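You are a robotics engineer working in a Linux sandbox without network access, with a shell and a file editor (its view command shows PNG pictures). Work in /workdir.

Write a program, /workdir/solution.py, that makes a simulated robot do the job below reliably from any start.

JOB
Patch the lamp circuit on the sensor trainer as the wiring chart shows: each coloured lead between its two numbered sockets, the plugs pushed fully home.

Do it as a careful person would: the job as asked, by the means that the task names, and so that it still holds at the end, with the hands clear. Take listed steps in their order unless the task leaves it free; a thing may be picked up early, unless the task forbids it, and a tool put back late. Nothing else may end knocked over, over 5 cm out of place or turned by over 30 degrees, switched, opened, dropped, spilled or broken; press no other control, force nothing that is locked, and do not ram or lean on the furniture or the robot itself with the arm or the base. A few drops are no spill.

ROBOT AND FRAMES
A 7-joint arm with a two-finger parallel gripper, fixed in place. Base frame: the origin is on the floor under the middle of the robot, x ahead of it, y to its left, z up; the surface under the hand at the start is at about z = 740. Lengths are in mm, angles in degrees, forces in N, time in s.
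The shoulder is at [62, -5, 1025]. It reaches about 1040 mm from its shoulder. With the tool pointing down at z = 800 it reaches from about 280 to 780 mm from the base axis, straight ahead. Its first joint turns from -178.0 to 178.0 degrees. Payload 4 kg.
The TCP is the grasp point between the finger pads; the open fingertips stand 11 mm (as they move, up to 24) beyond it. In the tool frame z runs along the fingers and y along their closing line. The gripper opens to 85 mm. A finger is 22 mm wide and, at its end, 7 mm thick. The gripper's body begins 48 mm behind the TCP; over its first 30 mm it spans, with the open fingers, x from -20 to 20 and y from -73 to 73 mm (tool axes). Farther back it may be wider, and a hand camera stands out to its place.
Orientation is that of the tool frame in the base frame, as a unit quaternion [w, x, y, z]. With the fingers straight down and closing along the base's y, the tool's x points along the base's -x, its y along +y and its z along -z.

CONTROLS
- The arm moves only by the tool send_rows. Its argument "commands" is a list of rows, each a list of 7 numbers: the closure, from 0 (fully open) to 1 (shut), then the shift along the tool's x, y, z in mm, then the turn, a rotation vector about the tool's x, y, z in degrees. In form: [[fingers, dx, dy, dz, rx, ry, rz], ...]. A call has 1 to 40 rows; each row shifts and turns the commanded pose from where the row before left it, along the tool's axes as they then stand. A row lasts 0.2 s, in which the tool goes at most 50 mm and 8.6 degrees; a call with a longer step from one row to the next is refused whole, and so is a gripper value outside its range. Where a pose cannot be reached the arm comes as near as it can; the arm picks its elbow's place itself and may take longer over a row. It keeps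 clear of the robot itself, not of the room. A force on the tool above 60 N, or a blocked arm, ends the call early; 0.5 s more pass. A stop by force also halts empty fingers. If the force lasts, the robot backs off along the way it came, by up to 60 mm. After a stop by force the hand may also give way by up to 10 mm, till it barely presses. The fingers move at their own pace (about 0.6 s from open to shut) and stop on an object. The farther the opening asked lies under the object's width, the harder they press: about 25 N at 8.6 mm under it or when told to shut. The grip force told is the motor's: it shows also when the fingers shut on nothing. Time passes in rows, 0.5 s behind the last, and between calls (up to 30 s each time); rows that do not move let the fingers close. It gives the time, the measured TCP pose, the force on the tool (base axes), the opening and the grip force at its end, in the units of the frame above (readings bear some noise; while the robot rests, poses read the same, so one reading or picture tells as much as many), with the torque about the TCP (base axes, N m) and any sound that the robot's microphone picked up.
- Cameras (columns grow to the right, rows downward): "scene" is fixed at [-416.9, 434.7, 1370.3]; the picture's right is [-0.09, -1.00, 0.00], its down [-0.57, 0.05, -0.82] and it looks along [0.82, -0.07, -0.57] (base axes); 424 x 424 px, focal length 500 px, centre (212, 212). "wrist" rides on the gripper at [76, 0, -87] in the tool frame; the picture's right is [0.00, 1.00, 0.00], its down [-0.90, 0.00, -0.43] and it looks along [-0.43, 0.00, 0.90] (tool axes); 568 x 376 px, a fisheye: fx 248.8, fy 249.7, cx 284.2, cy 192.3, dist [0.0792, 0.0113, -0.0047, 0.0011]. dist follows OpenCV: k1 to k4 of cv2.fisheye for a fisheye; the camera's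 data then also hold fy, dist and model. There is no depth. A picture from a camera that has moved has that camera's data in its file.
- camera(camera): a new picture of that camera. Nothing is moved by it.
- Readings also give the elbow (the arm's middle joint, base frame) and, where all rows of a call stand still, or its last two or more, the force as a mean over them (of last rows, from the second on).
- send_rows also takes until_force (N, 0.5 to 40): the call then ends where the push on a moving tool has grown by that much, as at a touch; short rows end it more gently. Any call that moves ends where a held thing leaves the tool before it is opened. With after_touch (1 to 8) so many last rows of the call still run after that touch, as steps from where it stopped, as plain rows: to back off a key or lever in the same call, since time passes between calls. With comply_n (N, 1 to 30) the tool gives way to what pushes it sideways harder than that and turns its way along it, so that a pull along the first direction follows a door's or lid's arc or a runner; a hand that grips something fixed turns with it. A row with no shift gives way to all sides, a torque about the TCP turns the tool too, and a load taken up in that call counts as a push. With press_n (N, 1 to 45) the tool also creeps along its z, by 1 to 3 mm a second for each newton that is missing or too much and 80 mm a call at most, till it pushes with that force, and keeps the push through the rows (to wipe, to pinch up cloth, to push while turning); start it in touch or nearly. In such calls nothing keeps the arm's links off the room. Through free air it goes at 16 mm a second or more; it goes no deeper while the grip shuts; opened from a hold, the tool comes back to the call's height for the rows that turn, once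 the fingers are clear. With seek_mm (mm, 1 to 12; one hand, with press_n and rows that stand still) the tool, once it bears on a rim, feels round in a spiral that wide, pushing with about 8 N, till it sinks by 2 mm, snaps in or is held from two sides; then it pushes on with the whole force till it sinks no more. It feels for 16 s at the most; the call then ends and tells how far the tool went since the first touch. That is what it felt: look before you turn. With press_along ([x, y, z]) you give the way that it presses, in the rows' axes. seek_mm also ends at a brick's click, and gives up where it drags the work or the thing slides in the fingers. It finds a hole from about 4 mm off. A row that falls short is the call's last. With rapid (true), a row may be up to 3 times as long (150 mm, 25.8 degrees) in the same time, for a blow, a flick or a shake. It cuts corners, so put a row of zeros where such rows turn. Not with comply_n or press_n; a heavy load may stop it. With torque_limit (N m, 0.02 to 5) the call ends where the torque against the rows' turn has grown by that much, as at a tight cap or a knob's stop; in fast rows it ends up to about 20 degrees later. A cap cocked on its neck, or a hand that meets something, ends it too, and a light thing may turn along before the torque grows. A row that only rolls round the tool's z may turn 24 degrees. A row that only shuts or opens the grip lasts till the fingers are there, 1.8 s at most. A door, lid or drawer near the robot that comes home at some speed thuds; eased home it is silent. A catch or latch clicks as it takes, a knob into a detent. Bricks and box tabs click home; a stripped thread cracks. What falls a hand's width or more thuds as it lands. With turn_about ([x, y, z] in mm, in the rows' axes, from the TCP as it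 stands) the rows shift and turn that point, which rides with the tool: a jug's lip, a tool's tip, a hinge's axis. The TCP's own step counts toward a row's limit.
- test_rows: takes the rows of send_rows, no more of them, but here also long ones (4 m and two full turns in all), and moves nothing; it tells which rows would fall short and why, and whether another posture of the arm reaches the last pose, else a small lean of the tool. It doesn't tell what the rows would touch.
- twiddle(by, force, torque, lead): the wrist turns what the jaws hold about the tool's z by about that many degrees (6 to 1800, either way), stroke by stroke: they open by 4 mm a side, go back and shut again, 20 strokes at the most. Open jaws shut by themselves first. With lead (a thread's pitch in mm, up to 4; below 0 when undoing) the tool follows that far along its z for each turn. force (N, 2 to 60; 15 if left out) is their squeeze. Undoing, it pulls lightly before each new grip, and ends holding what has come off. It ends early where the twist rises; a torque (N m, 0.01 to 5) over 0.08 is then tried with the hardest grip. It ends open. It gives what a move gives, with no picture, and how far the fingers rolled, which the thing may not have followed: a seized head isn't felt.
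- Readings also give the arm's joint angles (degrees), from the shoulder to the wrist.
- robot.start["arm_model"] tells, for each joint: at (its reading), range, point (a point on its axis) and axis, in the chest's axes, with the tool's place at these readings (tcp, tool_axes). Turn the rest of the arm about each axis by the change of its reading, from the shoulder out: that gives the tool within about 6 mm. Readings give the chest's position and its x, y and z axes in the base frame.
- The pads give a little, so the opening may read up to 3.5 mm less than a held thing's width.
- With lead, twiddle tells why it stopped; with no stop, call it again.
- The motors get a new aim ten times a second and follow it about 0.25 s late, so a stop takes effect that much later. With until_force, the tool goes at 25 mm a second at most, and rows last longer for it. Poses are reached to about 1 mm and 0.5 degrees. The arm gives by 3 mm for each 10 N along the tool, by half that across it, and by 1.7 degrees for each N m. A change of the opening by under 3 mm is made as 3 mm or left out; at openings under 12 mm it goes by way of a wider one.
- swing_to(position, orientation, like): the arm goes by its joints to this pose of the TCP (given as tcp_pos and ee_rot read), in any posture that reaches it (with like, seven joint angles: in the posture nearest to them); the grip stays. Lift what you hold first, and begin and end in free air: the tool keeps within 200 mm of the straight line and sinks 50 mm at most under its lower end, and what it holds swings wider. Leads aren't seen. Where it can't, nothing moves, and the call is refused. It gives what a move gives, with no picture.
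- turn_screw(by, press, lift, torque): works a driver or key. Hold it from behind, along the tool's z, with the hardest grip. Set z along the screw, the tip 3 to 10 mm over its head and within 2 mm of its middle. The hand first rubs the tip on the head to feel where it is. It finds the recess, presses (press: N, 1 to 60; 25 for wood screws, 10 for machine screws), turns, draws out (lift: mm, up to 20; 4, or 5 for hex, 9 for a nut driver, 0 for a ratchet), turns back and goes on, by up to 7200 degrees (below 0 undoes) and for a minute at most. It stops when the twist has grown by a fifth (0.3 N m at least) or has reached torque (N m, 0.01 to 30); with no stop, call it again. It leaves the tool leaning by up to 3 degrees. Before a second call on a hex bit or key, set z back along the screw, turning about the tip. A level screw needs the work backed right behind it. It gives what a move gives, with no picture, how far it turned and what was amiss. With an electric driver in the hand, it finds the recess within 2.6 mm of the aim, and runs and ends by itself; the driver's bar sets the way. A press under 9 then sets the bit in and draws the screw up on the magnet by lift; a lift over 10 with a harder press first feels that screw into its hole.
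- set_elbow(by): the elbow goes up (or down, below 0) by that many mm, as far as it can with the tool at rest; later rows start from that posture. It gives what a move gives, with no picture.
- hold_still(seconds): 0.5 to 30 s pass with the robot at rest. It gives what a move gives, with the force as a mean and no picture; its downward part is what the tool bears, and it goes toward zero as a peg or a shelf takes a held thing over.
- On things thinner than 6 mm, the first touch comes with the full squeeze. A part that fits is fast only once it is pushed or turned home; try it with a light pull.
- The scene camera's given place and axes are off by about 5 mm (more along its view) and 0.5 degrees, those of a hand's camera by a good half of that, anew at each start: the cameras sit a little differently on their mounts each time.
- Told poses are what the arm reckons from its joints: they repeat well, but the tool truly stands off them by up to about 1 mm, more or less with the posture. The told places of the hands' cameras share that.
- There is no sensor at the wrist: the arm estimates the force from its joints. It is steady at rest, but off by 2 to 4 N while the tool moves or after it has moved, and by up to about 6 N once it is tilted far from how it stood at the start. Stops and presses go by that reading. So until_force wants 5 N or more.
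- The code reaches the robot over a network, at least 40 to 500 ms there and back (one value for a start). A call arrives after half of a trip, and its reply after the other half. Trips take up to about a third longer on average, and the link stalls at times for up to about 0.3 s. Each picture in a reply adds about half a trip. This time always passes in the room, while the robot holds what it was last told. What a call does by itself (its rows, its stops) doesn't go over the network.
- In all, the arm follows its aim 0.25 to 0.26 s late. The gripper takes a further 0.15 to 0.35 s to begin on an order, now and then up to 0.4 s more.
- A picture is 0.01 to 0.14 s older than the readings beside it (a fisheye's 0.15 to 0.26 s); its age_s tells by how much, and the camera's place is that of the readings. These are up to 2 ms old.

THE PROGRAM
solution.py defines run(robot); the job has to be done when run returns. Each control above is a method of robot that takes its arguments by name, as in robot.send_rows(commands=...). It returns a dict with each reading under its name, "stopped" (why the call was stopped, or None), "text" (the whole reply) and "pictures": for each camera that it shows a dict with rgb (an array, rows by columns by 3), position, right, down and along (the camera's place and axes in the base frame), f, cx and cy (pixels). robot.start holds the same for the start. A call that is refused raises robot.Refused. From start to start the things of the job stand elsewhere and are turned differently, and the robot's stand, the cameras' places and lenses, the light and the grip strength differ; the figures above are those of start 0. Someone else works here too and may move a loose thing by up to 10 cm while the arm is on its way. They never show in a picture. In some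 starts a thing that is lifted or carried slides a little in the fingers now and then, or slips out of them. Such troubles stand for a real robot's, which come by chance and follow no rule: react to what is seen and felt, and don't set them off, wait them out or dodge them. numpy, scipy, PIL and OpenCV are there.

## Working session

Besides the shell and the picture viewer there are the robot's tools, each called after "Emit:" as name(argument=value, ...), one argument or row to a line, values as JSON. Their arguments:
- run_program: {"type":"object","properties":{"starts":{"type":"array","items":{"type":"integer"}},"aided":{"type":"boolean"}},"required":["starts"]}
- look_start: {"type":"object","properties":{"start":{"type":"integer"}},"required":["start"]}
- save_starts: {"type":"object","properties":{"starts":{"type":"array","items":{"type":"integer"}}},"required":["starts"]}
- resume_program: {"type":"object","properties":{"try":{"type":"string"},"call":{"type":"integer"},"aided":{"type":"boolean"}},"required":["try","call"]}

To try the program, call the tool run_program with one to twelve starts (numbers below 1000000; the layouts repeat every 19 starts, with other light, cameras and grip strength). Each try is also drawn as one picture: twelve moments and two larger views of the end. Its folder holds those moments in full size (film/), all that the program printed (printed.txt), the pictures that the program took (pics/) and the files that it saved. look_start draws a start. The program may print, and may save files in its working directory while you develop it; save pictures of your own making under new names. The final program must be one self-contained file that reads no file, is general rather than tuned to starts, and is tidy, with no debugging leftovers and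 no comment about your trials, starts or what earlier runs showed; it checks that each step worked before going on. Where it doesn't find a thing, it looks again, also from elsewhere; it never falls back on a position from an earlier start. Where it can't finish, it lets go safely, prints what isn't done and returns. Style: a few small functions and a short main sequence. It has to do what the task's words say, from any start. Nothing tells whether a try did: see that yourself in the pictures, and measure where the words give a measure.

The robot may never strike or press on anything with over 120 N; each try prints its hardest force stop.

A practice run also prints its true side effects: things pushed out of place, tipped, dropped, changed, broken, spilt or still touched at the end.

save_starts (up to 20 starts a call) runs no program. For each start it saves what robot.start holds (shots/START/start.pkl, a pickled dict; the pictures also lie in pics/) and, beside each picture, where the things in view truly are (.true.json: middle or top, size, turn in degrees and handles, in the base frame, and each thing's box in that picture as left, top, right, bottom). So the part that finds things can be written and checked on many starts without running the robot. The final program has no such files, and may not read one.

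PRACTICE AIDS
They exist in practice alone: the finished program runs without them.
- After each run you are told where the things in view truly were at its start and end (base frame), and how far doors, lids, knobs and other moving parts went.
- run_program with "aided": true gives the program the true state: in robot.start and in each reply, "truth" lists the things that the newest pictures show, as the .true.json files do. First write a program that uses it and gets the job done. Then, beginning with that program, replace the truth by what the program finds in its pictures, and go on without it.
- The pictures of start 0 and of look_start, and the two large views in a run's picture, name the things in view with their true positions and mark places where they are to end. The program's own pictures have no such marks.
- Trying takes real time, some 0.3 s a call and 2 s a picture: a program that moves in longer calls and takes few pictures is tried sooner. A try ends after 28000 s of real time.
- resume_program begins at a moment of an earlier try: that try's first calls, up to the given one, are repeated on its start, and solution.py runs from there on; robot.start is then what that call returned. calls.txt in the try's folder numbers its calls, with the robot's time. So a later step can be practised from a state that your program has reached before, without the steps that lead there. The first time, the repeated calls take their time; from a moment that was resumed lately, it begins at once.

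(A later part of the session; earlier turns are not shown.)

View /workdir/v/s.png

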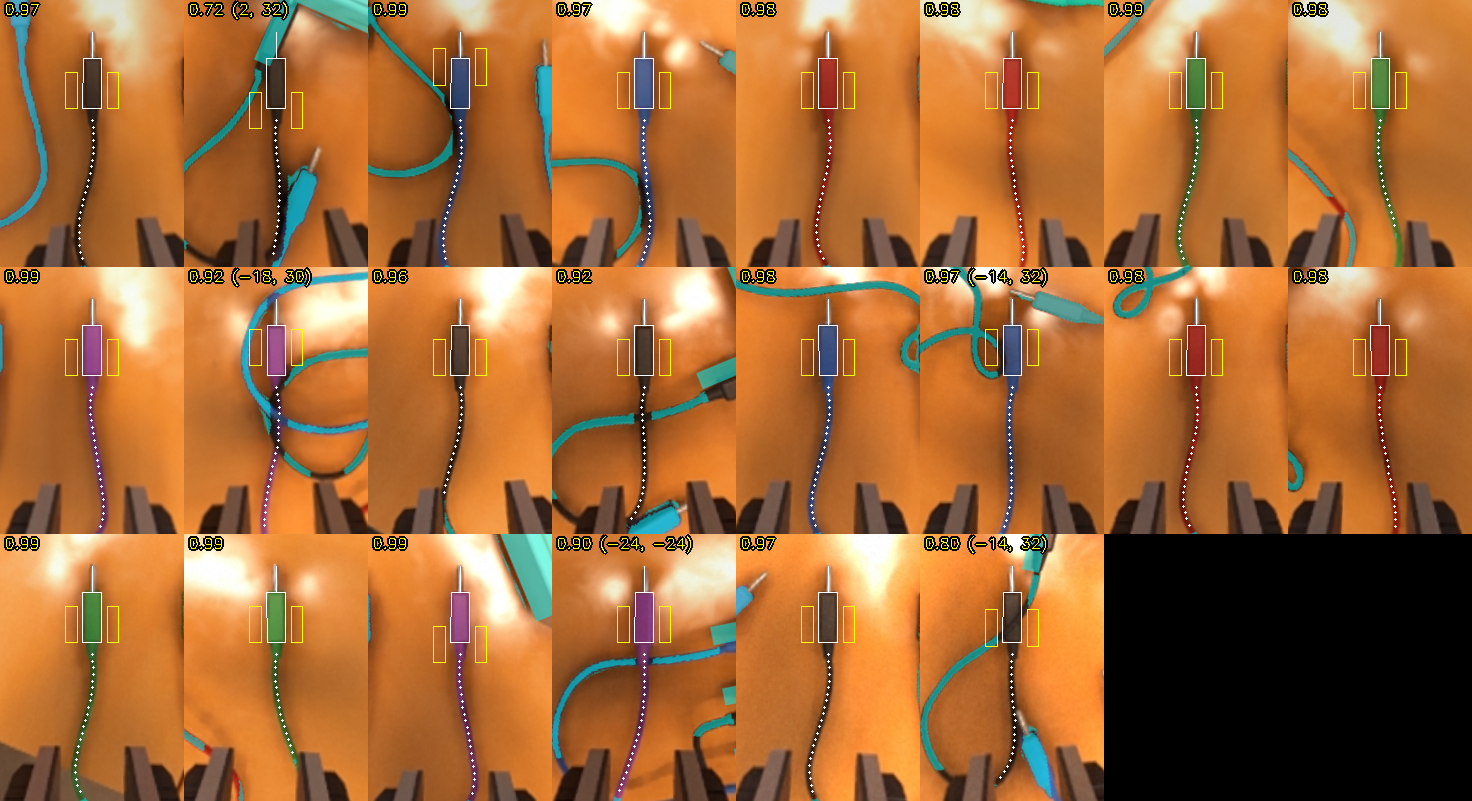

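```bash
cd /workdir && wc -l main.py && sed -n 1,420p main.py
```

```text
1020 main.py
"""Patches the sensor trainer's lamp circuit as the wiring chart shows."""
from collections import Counter
from contextlib import suppress
from dataclasses import dataclass, field
from itertools import combinations, permutations

import cv2
import numpy as np
from scipy.optimize import least_squares
from scipy.spatial.transform import Rotation

# Lengths are in mm, angles in degrees, forces in N.
UP = np.array([0.0, 0.0, 1.0])
COLOURS = ("red", "purple", "green", "black", "blue")

# The trainer. Its frame: origin at the middle of the top's front edge,
# u to the right along the front, n from the front to the back, z up.
LENGTH, DEPTH, HEIGHT = 380.0, 80.0, 62.0
PITCH, SOCKET_Z = 37.0, -30.0
STRIP_COLOURS = ((200, 140, 40), (205, 55, 50), (70, 140, 75), (125, 120, 120), (70, 115, 185))
# The chart: its lean, the length of its row of dots, its half width and the tints of its inks.
CHART_LEAN, CHART_SPAN, CHART_HALF = 20.0, 315.0, 200.0
INK_TINTS = {"red": (1.0, -0.2), "purple": (1.0, 1.1), "green": (-0.7, -0.65), "black": (0.15, -0.15),
             "blue": (-0.35, 0.65)}
# A plug: half width and half length of its body, length of its pin, how far it stands out of a socket.
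HALF_W, HALF_L, PIN, STICK_OUT = 5.5, 15.0, 16.0, 42.0
# A lead: how far from a plugged end the other may lie without being dragged, and how long it hangs.
SLACK, HANG = 200.0, 300.0
# The robot.
SHOULDER, ARM_REACH, WRIST = np.array([60.0, 0.0, 1025.0]), 712.0, 310.0
WORKPLACE = np.array([400.0, 400.0, 740.0 + HEIGHT])
FINGERTIP, FULL_GAP, NARROW_GAP = 24.0, 85.5, 18.0
GRIP_BACK, GUARD, STIFFNESS = 4.0, 9.0, 2.0


class Trouble(Exception):
    """A step did not work."""


# ------------------------------------------------------------------- geometry

def heading(yaw):
    return np.array([np.cos(np.radians(yaw)), np.sin(np.radians(yaw)), 0.0])


def bearing(vector):
    return np.degrees(np.arctan2(vector[1], vector[0]))


def wrap(angle):
    return (angle + 180.0) % 360.0 - 180.0


def turn(vector):
    return Rotation.from_rotvec(vector, degrees=True).as_matrix()


def distance(a, b):
    return np.linalg.norm(np.subtract(a, b), axis=-1)


def ramp(x, low, high):
    return np.clip((x - low) / (high - low), 0.0, 1.0)


def lattice(*axes):
    return np.stack(np.meshgrid(*axes, indexing="ij"), -1).reshape(-1, len(axes))


def disc(size):
    return cv2.getStructuringElement(cv2.MORPH_ELLIPSE, (size, size))


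def socket_u(socket):
    return (socket - 5.5) * PITCH


@dataclass
class Frame:
    """An origin and three axes (as columns) in the base frame."""
    origin: np.ndarray
    axes: np.ndarray

    @property
    def yaw(self):
        return bearing(self.axes[:, 1])

    def world(self, local):
        return self.origin + np.asarray(local, float) @ self.axes.T

    def local(self, point):
        return (np.asarray(point, float) - self.origin) @ self.axes

    def grid(self, xs, ys, z=0.0):
        """Points of the frame's plane z: columns xs, rows ys."""
        x, y = np.meshgrid(xs, ys)
        return self.world(np.stack([x, y, np.full(x.shape, z)], -1))


def level(origin, yaw):
    """A level frame: y along the heading yaw, x to its right, z up."""
    return Frame(np.asarray(origin, float), np.column_stack([heading(yaw - 90), heading(yaw), UP]))


class View:
    """A picture with its camera; mount corrects the camera's given place and axes."""

    def __init__(self, picture, mount=(0.0,) * 6):
        self.picture, self.rgb = picture, picture["rgb"]
        axes = np.column_stack([picture["right"], picture["down"], picture["along"]])
        self.eye = np.asarray(picture["position"], float) + axes @ mount[:3]
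        self.axes = axes @ turn(mount[3:])

    def project(self, points):
        pic = self.picture
        x, y, z = np.moveaxis((np.asarray(points, float) - self.eye) @ self.axes, -1, 0)
        if pic.get("model") == "fisheye":
            radius = np.hypot(x, y) + 1e-9
            angle = np.minimum(np.arctan2(radius, z), 1.5)
            scale = angle * np.polyval([*pic["dist"][::-1], 1.0], angle ** 2) / radius
        else:
            scale = 1.0 / np.maximum(z, 1e-3)
        return np.stack([pic["cx"] + pic["f"] * x * scale,
                         pic["cy"] + pic.get("fy", pic["f"]) * y * scale], -1)

    def plan(self, image, frame, xs, ys, z=0.0):
        """An image of this view as a plan of the frame's plane z: columns xs, rows ys."""
        return cv2.remap(image, self.project(frame.grid(xs, ys, z)).astype(np.float32), None, cv2.INTER_LINEAR)


def tints(rgb):
    """log(R/G), log(B/G) and log brightness."""
    r, g, b = np.log(rgb.astype(np.float32) + 6).transpose(2, 0, 1)
    return np.dstack([r - g, b - g, (r + g + b) / 3])


# --------------------------------------------------------- seeing the trainer

def search_trainer(view, near, span):
    """The trainer's rough frame within span of a point, by its row of coloured strips; None if unseen."""
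    step, white, weights = 4.0, 230.0, np.float32([1, 1, 0.3])
    us, ns = np.arange(-188, 189, step), np.arange(6, 44, step)
    model = np.full((len(ns), len(us), 3), white, np.float32)
    strips = np.array(STRIP_COLOURS)[np.clip((us + 5 * PITCH) // (2 * PITCH), 0, 4).astype(int)]
    model[(ns > 19) & (ns < 32)] = 0.8 * strips + 0.2 * white
    model = tints(cv2.GaussianBlur(model, (0, 0), 1.0)) * weights
    grid = np.arange(-span - 200, span + 200, step)
    plan = tints(view.plan(view.rgb, level(near, 90.0), grid, grid)) * weights
    plan += np.random.default_rng(0).normal(0, 0.03, plan.shape).astype(np.float32)  # no flat areas to match
    middle, best = float(-grid[0] / step), (0.5, None)
    for yaw in np.arange(0.0, 360.0, 3.0):
        turned = cv2.warpAffine(plan, cv2.getRotationMatrix2D((middle, middle), yaw - 90, 1), plan.shape[:2],
                                borderMode=cv2.BORDER_REPLICATE)
        _, score, _, (x, y) = cv2.minMaxLoc(cv2.matchTemplate(turned, model, cv2.TM_CCOEFF_NORMED))
        if score > best[0]:
            best = score, level(level(near, yaw).world([grid[x] - us[0], grid[y] - ns[0], 0]), yaw)
    return best[1]


def top_print(us, ns):
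    """Where the trainer's top is printed with module outlines and name strips."""
    u, n = np.meshgrid(us, ns)
    side = np.abs((u + 5 * PITCH) % (2 * PITCH) - PITCH)
    module = (np.abs(u) < 5 * PITCH) & (side < 36) & (n > 3) & (n < 77)
    blank = (side < 35) & (n > 4) & (n < 76) & ((n < 19) | (n > 32))
    return module & ~blank


def peak(scores):
    """Height and sub-pixel place (column, row) of a score map's peak; height 0 at the map's rim."""
    _, top, _, (x, y) = cv2.minMaxLoc(scores)
    if not (0 < x < scores.shape[1] - 1 and 0 < y < scores.shape[0] - 1):
        return 0.0, None
    before, after = scores[[y, y - 1], [x - 1, x]], scores[[y, y + 1], [x + 1, x]]
    return top, np.array([x, y]) + 0.5 * (before - after) / (before + after - 2 * top - 1e-9)


def trainer_marks(view, trainer, reach):
    """Corners of the print found within reach of where they are expected: rows of u, n, column, row."""
    step, marks = 0.25, []
    grey = view.rgb.astype(np.float32).mean(2)
    size = np.array(grey.shape[::-1])
    for u in (np.arange(6) - 2.5) * 2 * PITCH:
        for n0, n1, half in ((1, 13, 8), (14, 37, 6), (68, 79, 8)):
            u0, u1 = max(u - half, -188), min(u + half, 188)
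            corners = view.project(trainer.grid([u0, u1], [n0, n1]))
            if corners.min() < 3 or (corners > size - 4).any():
                continue
            us, ns = np.arange(u0, u1, step) + step / 2, np.arange(n0, n1, step) + step / 2
            model = cv2.GaussianBlur(np.float32(~top_print(us, ns)), (0, 0), 1.5)
            seen = view.plan(grey, trainer, np.arange(u0 - reach, u1 + reach, step) + step / 2,
                             np.arange(n0 - reach, n1 + reach, step) + step / 2)
            score, place = peak(cv2.matchTemplate(seen, model, cv2.TM_CCOEFF_NORMED))
            if score > 0.62:
                mark = np.array([u, (n0 + n1) / 2])
                marks.append([*mark, *view.project(trainer.world([*(mark + place * step - reach), 0]))])
    return np.array(marks).reshape(-1, 4)


def mark_errors(view, trainer, marks):
    return view.project(trainer.world(np.c_[marks[:, :2], np.zeros(len(marks))])) - marks[:, 2:]


def fit_trainer(view, trainer, height_slack=1.0):
    """The trainer's exact frame from a rough one; None if its print is not there."""
    height = trainer.origin[2]
    for reach in (10, 3):
        marks = trainer_marks(view, trainer, reach)
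        if len(marks) < 4:
            return None

        def errors(x):
            return np.r_[mark_errors(view, level(x[:3], x[3]), marks).ravel(), 0.3 * (x[2] - height) / height_slack]

        x = np.r_[trainer.origin, trainer.yaw]
        for scale in (3.0, 0.6):
            x = least_squares(errors, x, loss="cauchy", f_scale=scale).x
        trainer = level(x[:3], x[3])
    good = marks[np.hypot(*mark_errors(view, trainer, marks).T) < 1.5]
    return trainer if len(good) >= 4 and np.ptp(good[:, 0]) > PITCH else None


def locate_trainer(view, former, height_slack=1.0):
    """The trainer's frame in a hand camera's view, also if it has been moved; None if unseen."""
    near = fit_trainer(view, former, height_slack)
    if near and distance(near.origin[:2], former.origin[:2]) < 5:
        return near
    rough = search_trainer(view, former.origin, 150)
    return rough and fit_trainer(view, rough, height_slack) or near


def fit_mount(pictures, frames):
    """The hand camera's mount and the trainer's frame that agree with all pictures, and the error (px)."""
    marks = [trainer_marks(View(p), f, 3) for p, f in zip(pictures, frames)]

    def errors(x):
        return [mark_errors(View(p, x[4:]), level(x[:3], x[3]), m) for p, m in zip(pictures, marks)]

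    def cost(x):
        return np.r_[np.concatenate(errors(x)).ravel(), x[4:7] / 6, x[7:] / 0.6]

    x = np.r_[frames[-1].origin, frames[-1].yaw, np.zeros(6)]
    for scale in (5.0, 0.6):
        x = least_squares(cost, x, loss="soft_l1", f_scale=scale).x
    return x[4:], level(x[:3], x[3]), max(np.median(np.hypot(*e.T)) for e in errors(x))


# ---------------------------------------------------------- reading the chart

def dot_row(rgb):
    """The ten evenly spaced dark dots of the chart's diagram, left to right, in a flat view of it."""
    light = rgb.max(2).astype(np.float32)
    ink = cv2.GaussianBlur(1 - light / (cv2.morphologyEx(light, cv2.MORPH_CLOSE, disc(25)) + 1), (0, 0), 2.5)
    spots = np.argwhere((ink > 0.3) & (ink == cv2.dilate(ink, disc(15))) & (light > 0))[:, ::-1]
    part, skew = np.meshgrid(np.linspace(0, 1, 10), np.linspace(-0.24, 0.24, 25))
    part += skew * part * (1 - part)
    best = 0.3, []
    for first, last in permutations(spots, 2):
        across, down = last - first
        if 220 < across < 460 and abs(down) < 0.5 * across:
            rows = np.float32(first + part[..., None] * (last - first))
            scores = cv2.remap(ink, rows, None, cv2.INTER_LINEAR).min(1)
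            if scores.max() > best[0]:
                best = scores.max(), rows[scores.argmax()]
    return best[1]


def stem_colour(rgb, dot):
    """The colour of the line that runs down from a dot."""
    patch = cv2.getRectSubPix(rgb, (21, 7), (float(dot[0]), float(dot[1]) + 12))
    across = tints(np.median(patch, axis=0)[None])[0]
    tint = across[5:-5][across[5:-5, 2].argmin()] - across[across[:, 2].argmax()]
    return min(INK_TINTS, key=lambda colour: distance(tint[:2] / max(-tint[2], 0.05), INK_TINTS[colour]))


def read_chart(view, trainer):
    """The two sockets of each colour and the frame of the chart's foot; None if it cannot be read."""
    board = Frame(trainer.world([0, 120, -HEIGHT]), trainer.axes @ turn([90 - CHART_LEAN, 0, 0]))
    xs, ys = np.arange(-380.0, 380.0), np.arange(380.0, 40.0, -1)
    flat = view.plan(view.rgb, board, xs, ys)
    dots = dot_row(flat)
    names = [stem_colour(flat, dot) for dot in dots]
    wiring = {colour: [k for k, name in enumerate(names, 1) if name == colour] for colour in COLOURS}
    if any(len(sockets) != 2 for sockets in wiring.values()):
        return None
    rays = np.array([board.world([xs[0] + x, ys[0] - y, 0]) for x, y in dots[[0, -1]]]) - view.eye
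    rays /= np.abs(rays[:, 2:])
    left, right = view.eye + rays * CHART_SPAN / distance(*rays)
    row = level((left + right) / 2, bearing(right - left) + 90)
    height = row.origin[2] - board.origin[2]
    return wiring, level(row.world([0, -height * np.tan(np.radians(CHART_LEAN)), -height]), row.yaw)


# ----------------------------------------------------------- seeing the leads

def colour_maps(rgb):
    """How much each pixel looks like each lead, and like the wooden table, 0 to 1."""
    smooth = cv2.GaussianBlur(rgb.astype(np.float32), (0, 0), 0.6)
    a, b, _ = tints(smooth).transpose(2, 0, 1)
    light = smooth.max(2)
    purple = ramp(b, -0.12, 0.12) * ramp(a, 0.25, 0.45)
    green = ramp(a + 0.3 * b, -0.05, -0.3) * ramp(a, 0.25, 0.05) * ramp(b, -0.2, -0.35) * ramp(light, 235, 215)
    blue = ramp(b - a, -0.3, 0.1) * ramp(a, 0.35, 0.2) * ramp(b, -0.15, 0.05) * ramp(smooth.min(2), 235, 205)
    red = ramp(a + 0.6 * b, 0.25, 0.55) * ramp(a, 0.45, 0.65) * (1 - cv2.dilate(np.maximum(purple, blue), disc(3)))
    wide, narrow = (light / (cv2.morphologyEx(light, cv2.MORPH_CLOSE, disc(size)) + 1) for size in (41, 11))
    black = np.maximum(ramp(wide, 0.75, 0.5) * ramp(b, -0.8, -0.55), ramp(narrow, 0.68, 0.48))
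    black *= 1 - cv2.dilate(np.maximum.reduce([red, purple, green, blue]), disc(3))
    wood = np.maximum(ramp(b, -0.33, -0.43), ramp(light, 238, 248))
    return {"red": red, "purple": purple, "green": green, "black": black, "blue": blue, "wood": wood}


def silhouette(view, frame, low, high):
    """The picture's mask of a box between two corners given in a frame."""
    ticks = [np.linspace(a, b, 2 + int((b - a) / 12)) for a, b in zip(low, high)]
    mask = np.zeros(view.rgb.shape[:2], np.uint8)
    long = int(np.argmax([len(t) for t in ticks]))
    for a, b in zip(ticks[long], ticks[long][1:]):
        slab = lattice(*[(a, b) if i == long else t for i, t in enumerate(ticks)])
        cv2.fillConvexPoly(mask, cv2.convexHull(np.int32(view.project(frame.world(slab)).round())), 1)
    return mask > 0


def hand_mask(view, tool, gap):
    """Where the hand, or the dark corners of the fisheye, fill the picture."""
    tip, side = FINGERTIP - 13 * (gap / FULL_GAP) ** 2, gap / 2
    rows, columns = np.indices(view.rgb.shape[:2])
    mask = np.hypot(columns - view.picture["cx"], rows - view.picture["cy"]) > 1.17 * view.picture["f"]
    for half, inner, outer, back, front in ((12.5, -1, 10, 40, -1.5), (15, -1, 20, 50, 15), (20, -1, 32, 65, 38),
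                                            (20, 10, 48, 80, 50), (20, 20, 66, 92, 64)):
        for sign in (-1, 1):
            near, far = sorted([sign * (side + inner), sign * (side + outer)])
            mask |= silhouette(view, tool, (-half, near, tip - back), (half, far, tip - front))
    return mask | (rows > 0.9 * len(rows))


@dataclass(eq=False)
class Plug:
    """A loose plug: a frame at the middle of its body with y along the pin, and how sure the find is."""
    colour: str
    frame: Frame
    score: float


def plug_probes():
    """Points that tell a plug's outline: rows of (along, across) as parts of its half size,
    (along, across) in mm on top of that, and the weight of its own colour there."""
    sides = lattice(np.linspace(-0.75, 0.75, 7), [-1, 1])
    ends = lattice([-1, 1], [-0.55, 0, 0.55])
    groups = [(sides, sides * [0, -1.2], 0.35), (ends, ends * [-1.2, 0], 0.2), (sides * [1, 0.25], 0, 0.2),
              (ends * 0, lattice([-19, -22, -25], [-1, 1]), 0.25),
              (sides, sides * [0, 1.2], -0.4), (sides, sides * [0, 3.0], -0.3),
              (ends[3:], [1.2, 0], -0.15), (ends[3:] * 0, lattice([21, 25, 29], [0]), -0.15),
              (lattice([-1], [-0.95, 0.95]), [-2.0, 0], -0.12)]
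    return np.vstack([np.c_[part, np.broadcast_to(extra, part.shape), np.full(len(part), weight / len(part))]
                      for part, extra, weight in groups])


PROBES = plug_probes()


class Table:
    """A plan of the leads in a hand camera's view, in the trainer's frame, at a lying plug's axis."""
    STEP, LEFT, FRONT, Z = 0.8, -480.0, -380.0, HALF_W - HEIGHT

    def __init__(self, view, job):
        self.trainer, self.eye = job.trainer, job.trainer.local(view.eye)
        self.us, self.ns = np.arange(self.LEFT, -self.LEFT, self.STEP), np.arange(self.FRONT, 140, self.STEP)
        hidden = (hand_mask(view, job.arm.tool, job.arm.opening)
                  | silhouette(view, self.trainer, (-LENGTH / 2 - 1, -1, -HEIGHT), (LENGTH / 2 + 1, DEPTH + 1, 0))
                  | silhouette(view, self.trainer, (-170, 40, 0), (200, 75, 22)))
        self.solid = np.outer(np.abs(self.ns - DEPTH / 2) < DEPTH / 2, np.abs(self.us) < LENGTH / 2)
        for u in map(socket_u, job.plugged):
            hidden |= silhouette(view, self.trainer, (u - 7, -STICK_OUT, SOCKET_Z - 7), (u + 7, 0, SOCKET_Z + 7))
            self.solid |= np.outer((self.ns > -STICK_OUT) & (self.ns < 0), np.abs(self.us - u) < HALF_W)
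        maps = colour_maps(view.rgb)
        stack = np.dstack([maps[name] * ~hidden for name in (*COLOURS, "wood")]).astype(np.float32)
        *plans, self.wood = map(np.ascontiguousarray,
                                view.plan(stack, self.trainer, self.us, self.ns, self.Z).transpose(2, 0, 1))
        self.leads = dict(zip(COLOURS, plans))

    def place(self, point):
        return self.trainer.local(point)[..., :2]

    def cell(self, places):
        return np.float32((places - np.array([self.LEFT, self.FRONT])) / self.STEP)

    def at(self, plan, places):
        """A plan's values at places (u, n)."""
        cells = self.cell(places)
        rows = cells.reshape((1,) * (3 - cells.ndim) + cells.shape)
        return cv2.remap(np.float32(plan), rows, None, cv2.INTER_LINEAR).reshape(cells.shape[:-1])

    def share(self, plan, frame, half_width, back, front):
        """A plan's mean over a strip along a frame's y."""
        points = frame.grid(np.arange(-half_width, half_width + 0.1), np.arange(back, front + 0.1))
        return float(self.at(plan, self.place(points)).mean())

    def others(self, colour):
        return np.maximum.reduce([plan for c, plan in self.leads.items() if c != colour])

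    def clearance(self, colour=None):
        """A plan of the distance to the trainer, the table's edge and the leads but for one colour."""
        beyond = cv2.morphologyEx(np.uint8(self.wood < 0.5), cv2.MORPH_OPEN, disc(29))
        leads = cv2.morphologyEx(np.uint8(self.others(colour) > 0.5), cv2.MORPH_OPEN, disc(3))
        return cv2.distanceTransform(1 - (beyond | leads | self.solid), cv2.DIST_L2, 5) * self.STEP

    def plug_fit(self, own, others, poses):
        """How well a plug at each pose (u, n, angle) explains the colours; other leads may cover it."""
        slope = (poses[0, :2] - self.eye[:2]) / (self.eye[2] - self.Z)
        angle = np.radians(poses[:, 2:])
        along, across = np.c_[np.cos(angle), np.sin(angle)], np.c_[-np.sin(angle), np.cos(angle)]
        s = np.outer(HALF_L + HALF_W * np.abs(along @ slope), PROBES[:, 0]) + PROBES[:, 2]
        t = np.outer(HALF_W + HALF_W * np.abs(across @ slope), PROBES[:, 1]) + PROBES[:, 3]
        places = poses[:, None, :2] + s[..., None] * along[:, None] + t[..., None] * across[:, None]
        return self.at(own, places) @ PROBES[:, 4] + 0.4 * self.at(others, places) @ np.maximum(PROBES[:, 4], 0)

    def plugs(self, colour):
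        """The loose plugs of a colour that may lie in view, the surest first."""
        own, others = self.leads[colour], self.others(colour)
        thick = cv2.GaussianBlur(own, (0, 0), 3.0 / self.STEP) - cv2.GaussianBlur(own, (0, 0), 14.0 / self.STEP)
```

```bash
cd /workdir && sed -n 420,760p main.py
```

```text
        thick = cv2.GaussianBlur(own, (0, 0), 3.0 / self.STEP) - cv2.GaussianBlur(own, (0, 0), 14.0 / self.STEP)
        seeds = np.argwhere((thick > 0.33) & (thick == cv2.dilate(thick, np.ones((15, 15)))))
        found = []
        for row, column in sorted(seeds, key=lambda s: -thick[tuple(s)])[:20]:
            s, t, angle = lattice(np.arange(-14, 15, 2.0), [-2.0, 0.0, 2.0], np.arange(0, 360, 8.0)).T
            cos, sin = np.cos(np.radians(angle)), np.sin(np.radians(angle))
            poses = np.c_[self.us[column] + s * cos - t * sin, self.ns[row] + s * sin + t * cos, angle]
            for size in (1.0, 0.4, 0.15):
                best = poses[np.argmax(self.plug_fit(own, others, poses))]
                poses = best + size * lattice(*[np.arange(-3.0, 4.0)] * 3) * [0.7, 0.7, 2.5]
            frame = level(self.trainer.world([*best[:2], self.Z]), self.trainer.yaw - 90 + best[2])
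            found.append(Plug(colour, frame, float(self.plug_fit(own, others, best[None])[0])))
        return distinct(found)

    def cable(self, plug):
        """Frames along a plug's cable, 4 mm apart and facing the plug, as far as it can be followed."""
        course = [level(plug.frame.world([0, -22, 0]), plug.frame.yaw)]
        while len(course) < 22:
            ways = [level(course[-1].origin, course[-1].yaw + bend) for bend in sorted(range(-24, 25, 4), key=abs)]
            fits = [self.share(self.leads[plug.colour], way, 1, -13, -3) for way in ways]
            if max(fits) < 0.3:
                break
            way = ways[int(np.argmax(np.round(fits, 2)))]
            course.append(level(way.world([0, -4, 0]), way.yaw))
        return course

    def clutter(self, plug, cable):
        """A plan of all that is not this plug or the first stretch of its cable."""
        own = np.zeros(self.wood.shape, np.uint8)
        lines = (([plug.frame.world([0, y, 0]) for y in (-12, 11)], 17), ([f.origin for f in cable], 10),
                 ([plug.frame.world([0, y, 0]) for y in (-22, 30)], 10))
        for points, width in lines:
            cv2.polylines(own, [np.int32(self.cell(self.place(points)).round())], False, 1, int(width / self.STEP))
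        return np.maximum(ramp(self.others(None), 0.35, 0.65) * (1 - own), self.solid)


def distinct(plugs):
    """The likely finds, the surest first, each plug only once."""
    kept = []
    for plug in sorted(plugs, key=lambda p: -p.score):
        if plug.score > 0.35 and not any((np.abs(k.frame.local(plug.frame.origin)[:2]) < [9, 28]).all() for k in kept):
            kept.append(plug)
    return kept


def rise(profile, places):
    """Where a profile rises most steeply."""
    return places[np.gradient(cv2.GaussianBlur(profile[None], (0, 0), 4)[0]).argmax()]


def plug_in_hand(view, tool, colour, z):
    """The middle of the held plug in the tool's frame, given its z; its pin must point forward."""
    light, own = np.log(view.rgb[..., :2].astype(np.float32).sum(2) + 10), colour_maps(view.rgb)[colour]
    xs, ys = np.arange(11, 32, 0.1), np.arange(-9, 9.01, 0.1)
    front = rise(view.plan(light, tool, xs, ys[np.abs(np.abs(ys) - 3.6) < 0.8], z + 5).mean(0), xs)
    across = view.plan(light, tool, np.arange(front - 4, front - 1.5, 0.1), ys, z + 2).mean(1)
    left, right = rise(-across[ys < -3], ys[ys < -3]), rise(across[ys > 3], ys[ys > 3])
    body = view.plan(own, tool, np.arange(front - 9, front - 2), np.arange(-3, 4), z - 5).mean()
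    tail = view.plan(own, tool, np.arange(front + 3, front + 9), np.arange(-1, 2), z).mean()
    if body < 0.5 or tail > 0.75:
        raise Trouble(f"no {colour} plug is seen pin first in the fingers")
    return np.array([front - HALF_L, (left + right) / 2 if 9.5 < right - left < 11.5 else 0.0, z])


def plug_in_socket(view, trainer, own, socket):
    """How much a socket shows of a plug's colour: along the body, and where a loose plug bares its pin."""
    us = socket_u(socket) + np.arange(-1, 1.1, 0.5)
    return [view.plan(own, trainer, us, np.arange(*ns, 0.25), SOCKET_Z + HALF_W).mean() for ns in ((-27, -8), (-3, -1))]


# -------------------------------------------------------------------- the arm

def tool_axes(yaw, lean=0.0):
    """Fingers down, the camera's side toward the heading yaw; a lean tips the fingers that way."""
    return np.column_stack([heading(yaw), heading(yaw - 90), -UP]) @ turn([0, lean, 0])


def within_reach(point):
    """The nearest place at the same height that the hand reaches with its fingers down."""
    x, y, z = point + WRIST * UP - SHOULDER
    return point - np.array([x, y, 0]) * max(0.0, 1 - np.sqrt(ARM_REACH ** 2 - z ** 2) / np.hypot(x, y))


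class Arm:
    """Moves the hand in the base frame and keeps the newest readings."""

    def __init__(self, robot):
        self.robot, self.reading, self.gap = robot, robot.start, FULL_GAP
        self.mount = np.zeros(6)
        self.eye = self.tool.local(robot.start["pictures"]["wrist"]["position"])

    @property
    def tool(self):
        w, x, y, z = self.reading["ee_rot"]
        return Frame(np.array(self.reading["tcp_pos"], float), Rotation.from_quat([x, y, z, w]).as_matrix())

    @property
    def yaw(self):
        return self.tool.yaw + 90

    @property
    def opening(self):
        return self.reading["finger_gap"]

    @property
    def push(self):
        """The force with which the hand presses toward its camera's side."""
        return -self.tool.axes[:, 0] @ self.reading["contact_force"]

    @property
    def holds_plug(self):
        return self.gap == 0 and 8.5 < self.opening < 13.0

    def send(self, steps, rest=0, guard=None):
        """Runs rows of shift and turn, then rows of rest; a guard is the force that stops them."""
        rows = [[1 - self.gap / FULL_GAP, *map(float, step)] for step in steps + [np.zeros(6)] * rest]
        options = {"until_force": guard} if guard else {}
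        for first in range(0, len(rows), 40):
            try:
                self.reading = self.robot.send_rows(commands=rows[first:first + 40], **options)
            except self.robot.Refused as refusal:
                raise Trouble(f"a move was refused: {refusal}") from refusal
            if self.reading["stopped"]:
                raise Trouble(f"a move was stopped: {self.reading['stopped']}")

    def grip(self, gap):
        self.gap = gap
        self.send([], rest=2)

    def advance(self, length):
        """Shifts the aim toward the camera's side, and waits for the force to settle."""
        count = int(abs(length) / 5) + 1
        self.send([[length / count, 0, 0, 0, 0, 0]] * count, rest=2)

    def move(self, position, yaw=None, lean=0.0, stride=40.0, rest=0, guard=None):
        """Goes straight to a pose, turning the way round that the last joint allows."""
        tool, joint = self.tool, self.reading["joint angles"][6]
        start_lean = np.degrees(np.arcsin(tool.axes[:, 2] @ heading(self.yaw)))
        swing = 0.0 if yaw is None else wrap(yaw - self.yaw)
        if abs(swing) > 20:
            twist = joint + wrap(self.yaw - bearing(tool.origin) - joint)
            swing = wrap(yaw - bearing(position)) - twist + wrap(bearing(position) - bearing(tool.origin))
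        shift = position - tool.origin
        count = int(max(np.linalg.norm(shift) / stride, np.hypot(swing, lean - start_lean) / 7.5)) + 1
        axes, steps = tool.axes, []
        for part in np.arange(1, count + 1) / count:
            after = tool_axes(self.yaw + part * swing, start_lean + part * (lean - start_lean))
            steps.append(np.r_[shift @ axes / count, Rotation.from_matrix(axes.T @ after).as_rotvec(degrees=True)])
            axes = after
        self.send(steps, rest, guard)
        if distance(self.tool.origin, position) > 8:
            raise Trouble("a place is out of reach")

    def creep(self, position, yaw=None):
        """A slow move that stops where the hand meets something or a cable comes taut."""
        self.move(position, yaw, stride=15, guard=GUARD)

    def lower(self, z):
        """Goes down to a height, gently at the end, where a touch stops it."""
        x, y, height = self.tool.origin
        if height > z + 20:
            self.creep(np.array([x, y, z + 16]))
        with suppress(Trouble):
            self.move(np.array([x, y, z]), stride=2, guard=6)

    def view(self):
        return View(self.robot.camera(camera="wrist")["pictures"]["wrist"], self.mount)

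    def look_from(self, eye, yaw, lean=0.0):
        """Takes a picture with the hand's camera at a place."""
        self.move(within_reach(eye - tool_axes(yaw, lean) @ self.eye), yaw, lean, rest=2)
        return self.view()


# ------------------------------------------------------------ getting to know

@dataclass
class Job:
    """What is known of the work so far."""
    arm: Arm
    trainer: Frame
    wiring: dict
    chart: Frame
    table: Table = None
    plugged: dict = field(default_factory=dict)  # socket: colour
    snapped: set = field(default_factory=set)  # sockets in which the plug was heard to go home
    loose: set = field(default_factory=set)  # sockets whose plug needs another push
    tries: Counter = field(default_factory=Counter)  # by colour, and by socket for the further pushes
    grips: list = field(default_factory=list)  # where the fingers have shut so far

    def empty(self, colour):
        return [socket for socket in self.wiring[colour] if socket not in self.plugged]

    def above(self, place, height):
        """The point at a height over a place (u, n) of the table."""
        return self.trainer.world([*place[:2], height - HEIGHT])

    def refit(self, trainer):
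        """Takes over a new find of the trainer, which stays at its height."""
        if trainer:
            self.trainer = level([*trainer.origin[:2], self.trainer.origin[2]], trainer.yaw)
        return bool(trainer)


def spot_trainer(arm):
    """The trainer's rough frame, from the scene camera or else from the hand's, high over the table."""
    trainer = search_trainer(View(arm.robot.camera(camera="scene")["pictures"]["scene"]), WORKPLACE, 450)
    for yaw in (45, 10, 80):
        trainer = trainer or search_trainer(arm.look_from(500 * heading(yaw) + 1200 * UP, yaw, 30), WORKPLACE, 450)
    if not trainer:
        raise Trouble("the trainer is not found")
    return trainer


def calibrate(arm, trainer):
    """Finds how the hand's camera sits, from three views of the trainer; gives the trainer's exact frame."""
    pictures, frames = [], []
    arm.mount = np.zeros(6)
    for eye, yaw, lean in (((0, 0, 340), 0, 30), ((-50, 30, 190), 80, 0), ((50, 30, 190), -80, 0), ((0, 0, 200), 0, 10)):
        view = arm.look_from(trainer.world(eye), trainer.yaw + yaw, lean)
        found = locate_trainer(view, trainer, 8)
        if found:
            pictures, frames, trainer = pictures + [view.picture], frames + [found], found
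        if len(frames) == 3:
            arm.mount, trainer, error = fit_mount(pictures, frames)
            if error < 0.8:
                return trainer, View(pictures[0], arm.mount)
            break
    raise Trouble("the views of the trainer do not agree")


def begin(arm):
    """Finds the trainer, reads the chart and sets up the job."""
    trainer, view = calibrate(arm, spot_trainer(arm))
    chart = read_chart(view, trainer)
    for eye in ((0, -60, 340), (-90, 20, 340), (90, 20, 340)):
        chart = chart or read_chart(arm.look_from(trainer.world(eye), trainer.yaw, 35), trainer)
    if not chart:
        raise Trouble("the chart cannot be read")
    return Job(arm, trainer, *chart)


def survey(job):
    """Looks over the whole work: where the trainer stands, what is plugged in, where the leads lie."""
    job.arm.gap = FULL_GAP
    for _ in range(3):
        former = job.trainer
        view = job.arm.look_from(former.world([0, -60, 260]), former.yaw, 5)
        if not job.refit(locate_trainer(view, former)):
            job.refit(locate_trainer(job.arm.look_from(former.world([0, 0, 340]), former.yaw, 25), former))
        elif distance(job.trainer.origin, former.origin) < 15:
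            break
    else:
        raise Trouble("the trainer is not seen")
    maps, job.loose = colour_maps(view.rgb), set()
    for socket, colour in list(job.plugged.items()):
        body, front = plug_in_socket(view, job.trainer, maps[colour], socket)
        if body < 0.2:
            del job.plugged[socket]
            job.snapped.discard(socket)
        elif front < (0.4 if socket in job.snapped else 0.8):
            job.loose.add(socket)
    job.table = Table(view, job)


def find_plugs(job, colour):
    """The loose plugs of a lead; looks from other sides where some are missing."""
    count, plugs = len(job.empty(colour)), job.table.plugs(colour)
    for eye in ((-220, -40, 230), (220, -50, 230), (0, -140, 220)):
        if len(plugs) < count or plugs[count - 1].score < 0.55:
            view = job.arm.look_from(job.trainer.world(eye), job.trainer.yaw, 5)
            plugs = distinct(plugs + Table(view, job).plugs(colour))
    if not plugs:
        raise Trouble(f"no loose {colour} plug is seen")
    return plugs[:1] + [plug for plug in plugs[1:count] if plug.score > 0.5]


# ------------------------------------------------------------------- planning

def loop_between(sockets):
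    """The course (u, n) that a lead takes between its two sockets."""
    left, right = map(socket_u, sockets)
    half, angle = (right - left) / 2, np.linspace(0, np.pi, 40)
    return np.float32(np.c_[left + half + half * np.cos(angle), (half / 2 - 167) * np.abs(np.sin(angle)) ** 0.6])


def hindrance(job, plugs, first, second):
    """How much it hinders to do one lead before another: by its loop, and by the other lying on it."""
    table, loop = job.table, loop_between(job.wiring[first])
    depths = [cv2.pointPolygonTest(loop, tuple(table.place(p.frame.origin)), True) for p in plugs[second]]
    covers = [table.share(table.leads[second], p.frame, 15, -20, 25) for p in plugs[first]]
    return sum(ramp(abs(d), 32, 12) + 0.25 * (d > 0) for d in depths) + sum(ramp(c, 0, 0.08) for c in covers)


def next_lead(job):
    """The colour to work on: a begun lead, else the first of the order that buries the fewest plugs."""
    left = [colour for colour in COLOURS if job.empty(colour) and job.tries[colour] < 12]
    left = [colour for colour in left if job.tries[colour] // 5 == min(job.tries[c] // 5 for c in left)]
    begun = [colour for colour in left if len(job.empty(colour)) == 1]
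    if begun or len(left) < 2:
        return next(iter(begun or left), None)
    plugs = {colour: job.table.plugs(colour)[:2] for colour in left}
    costs = {pair: hindrance(job, plugs, *pair) for pair in permutations(left, 2)}
    return min(permutations(left), key=lambda order: sum(costs[pair] for pair in combinations(order, 2)))[0]


def has_room(job, site):
    """Whether the hand, gripping at a site, stays clear of the trainer and the chart."""
    links = job.trainer.local(site.grid(np.linspace(-52, 52, 14), [-16, 0, 16]))[..., :2]
    camera = job.chart.local(site.grid([-28, 28], [48, 104]))
    return not ((np.abs(links - [0, DEPTH / 2]) < [LENGTH / 2, DEPTH / 2]).all(-1).any()
                or ((np.abs(camera[..., 0]) < CHART_HALF) & (camera[..., 1] > 20)).any())


def tried_before(job, site):
    return sum(distance(site.origin, place) < 7 for place in job.grips)


def first_move(job, plugs):
    """Which plug of a loose lead goes first, into which socket, and where its other end is to be
    laid down (None if it may stay) so that it ends clear, on the side of its own socket."""
    table, options = job.table, []
    clearance = table.clearance(plugs[0].colour)
    for plug, other in zip(plugs, plugs[::-1]):
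        near, far = table.place(plug.frame.origin), table.place(other.frame.origin)
        reach = (2 * ramp(table.at(clearance, near), 22, 6) + 4 * (not has_room(job, plug.frame))
                 + tried_before(job, plug.frame))
        for socket, mate in permutations(job.wiring[plug.colour]):
            side, tail = np.sign(mate - socket), np.array([socket_u(socket), -STICK_OUT])
            end = tail + (far - tail) * min(1.0, SLACK / distance(far, tail))
            if side * (end[0] - tail[0]) > 45 and side * (far[0] - near[0]) >= 0:
                passed = table.at(clearance, np.linspace(far, end, 30)).min()
                cost = ramp(passed, 20, 6) * (1 + distance(far, end) / 40) + distance(far, end) / 400
                options.append((reach + cost - ramp(side * (end[0] - tail[0]), 45, 120) / 4, plug, socket, None))
            spots = tail + lattice(side * np.arange(90, 180, 10), np.arange(-100, -30, 10))
            costs = 1.2 * ramp(table.at(clearance, spots), 60, 10) + ramp(distance(spots, tail), 170, 220) / 3
            options.append((reach + 0.8 + costs.min(), plug, socket, spots[costs.argmin()]))
    return min(options, key=lambda option: option[0])[1:]


def grip_site(job, table, plug, cable, clutter):
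```

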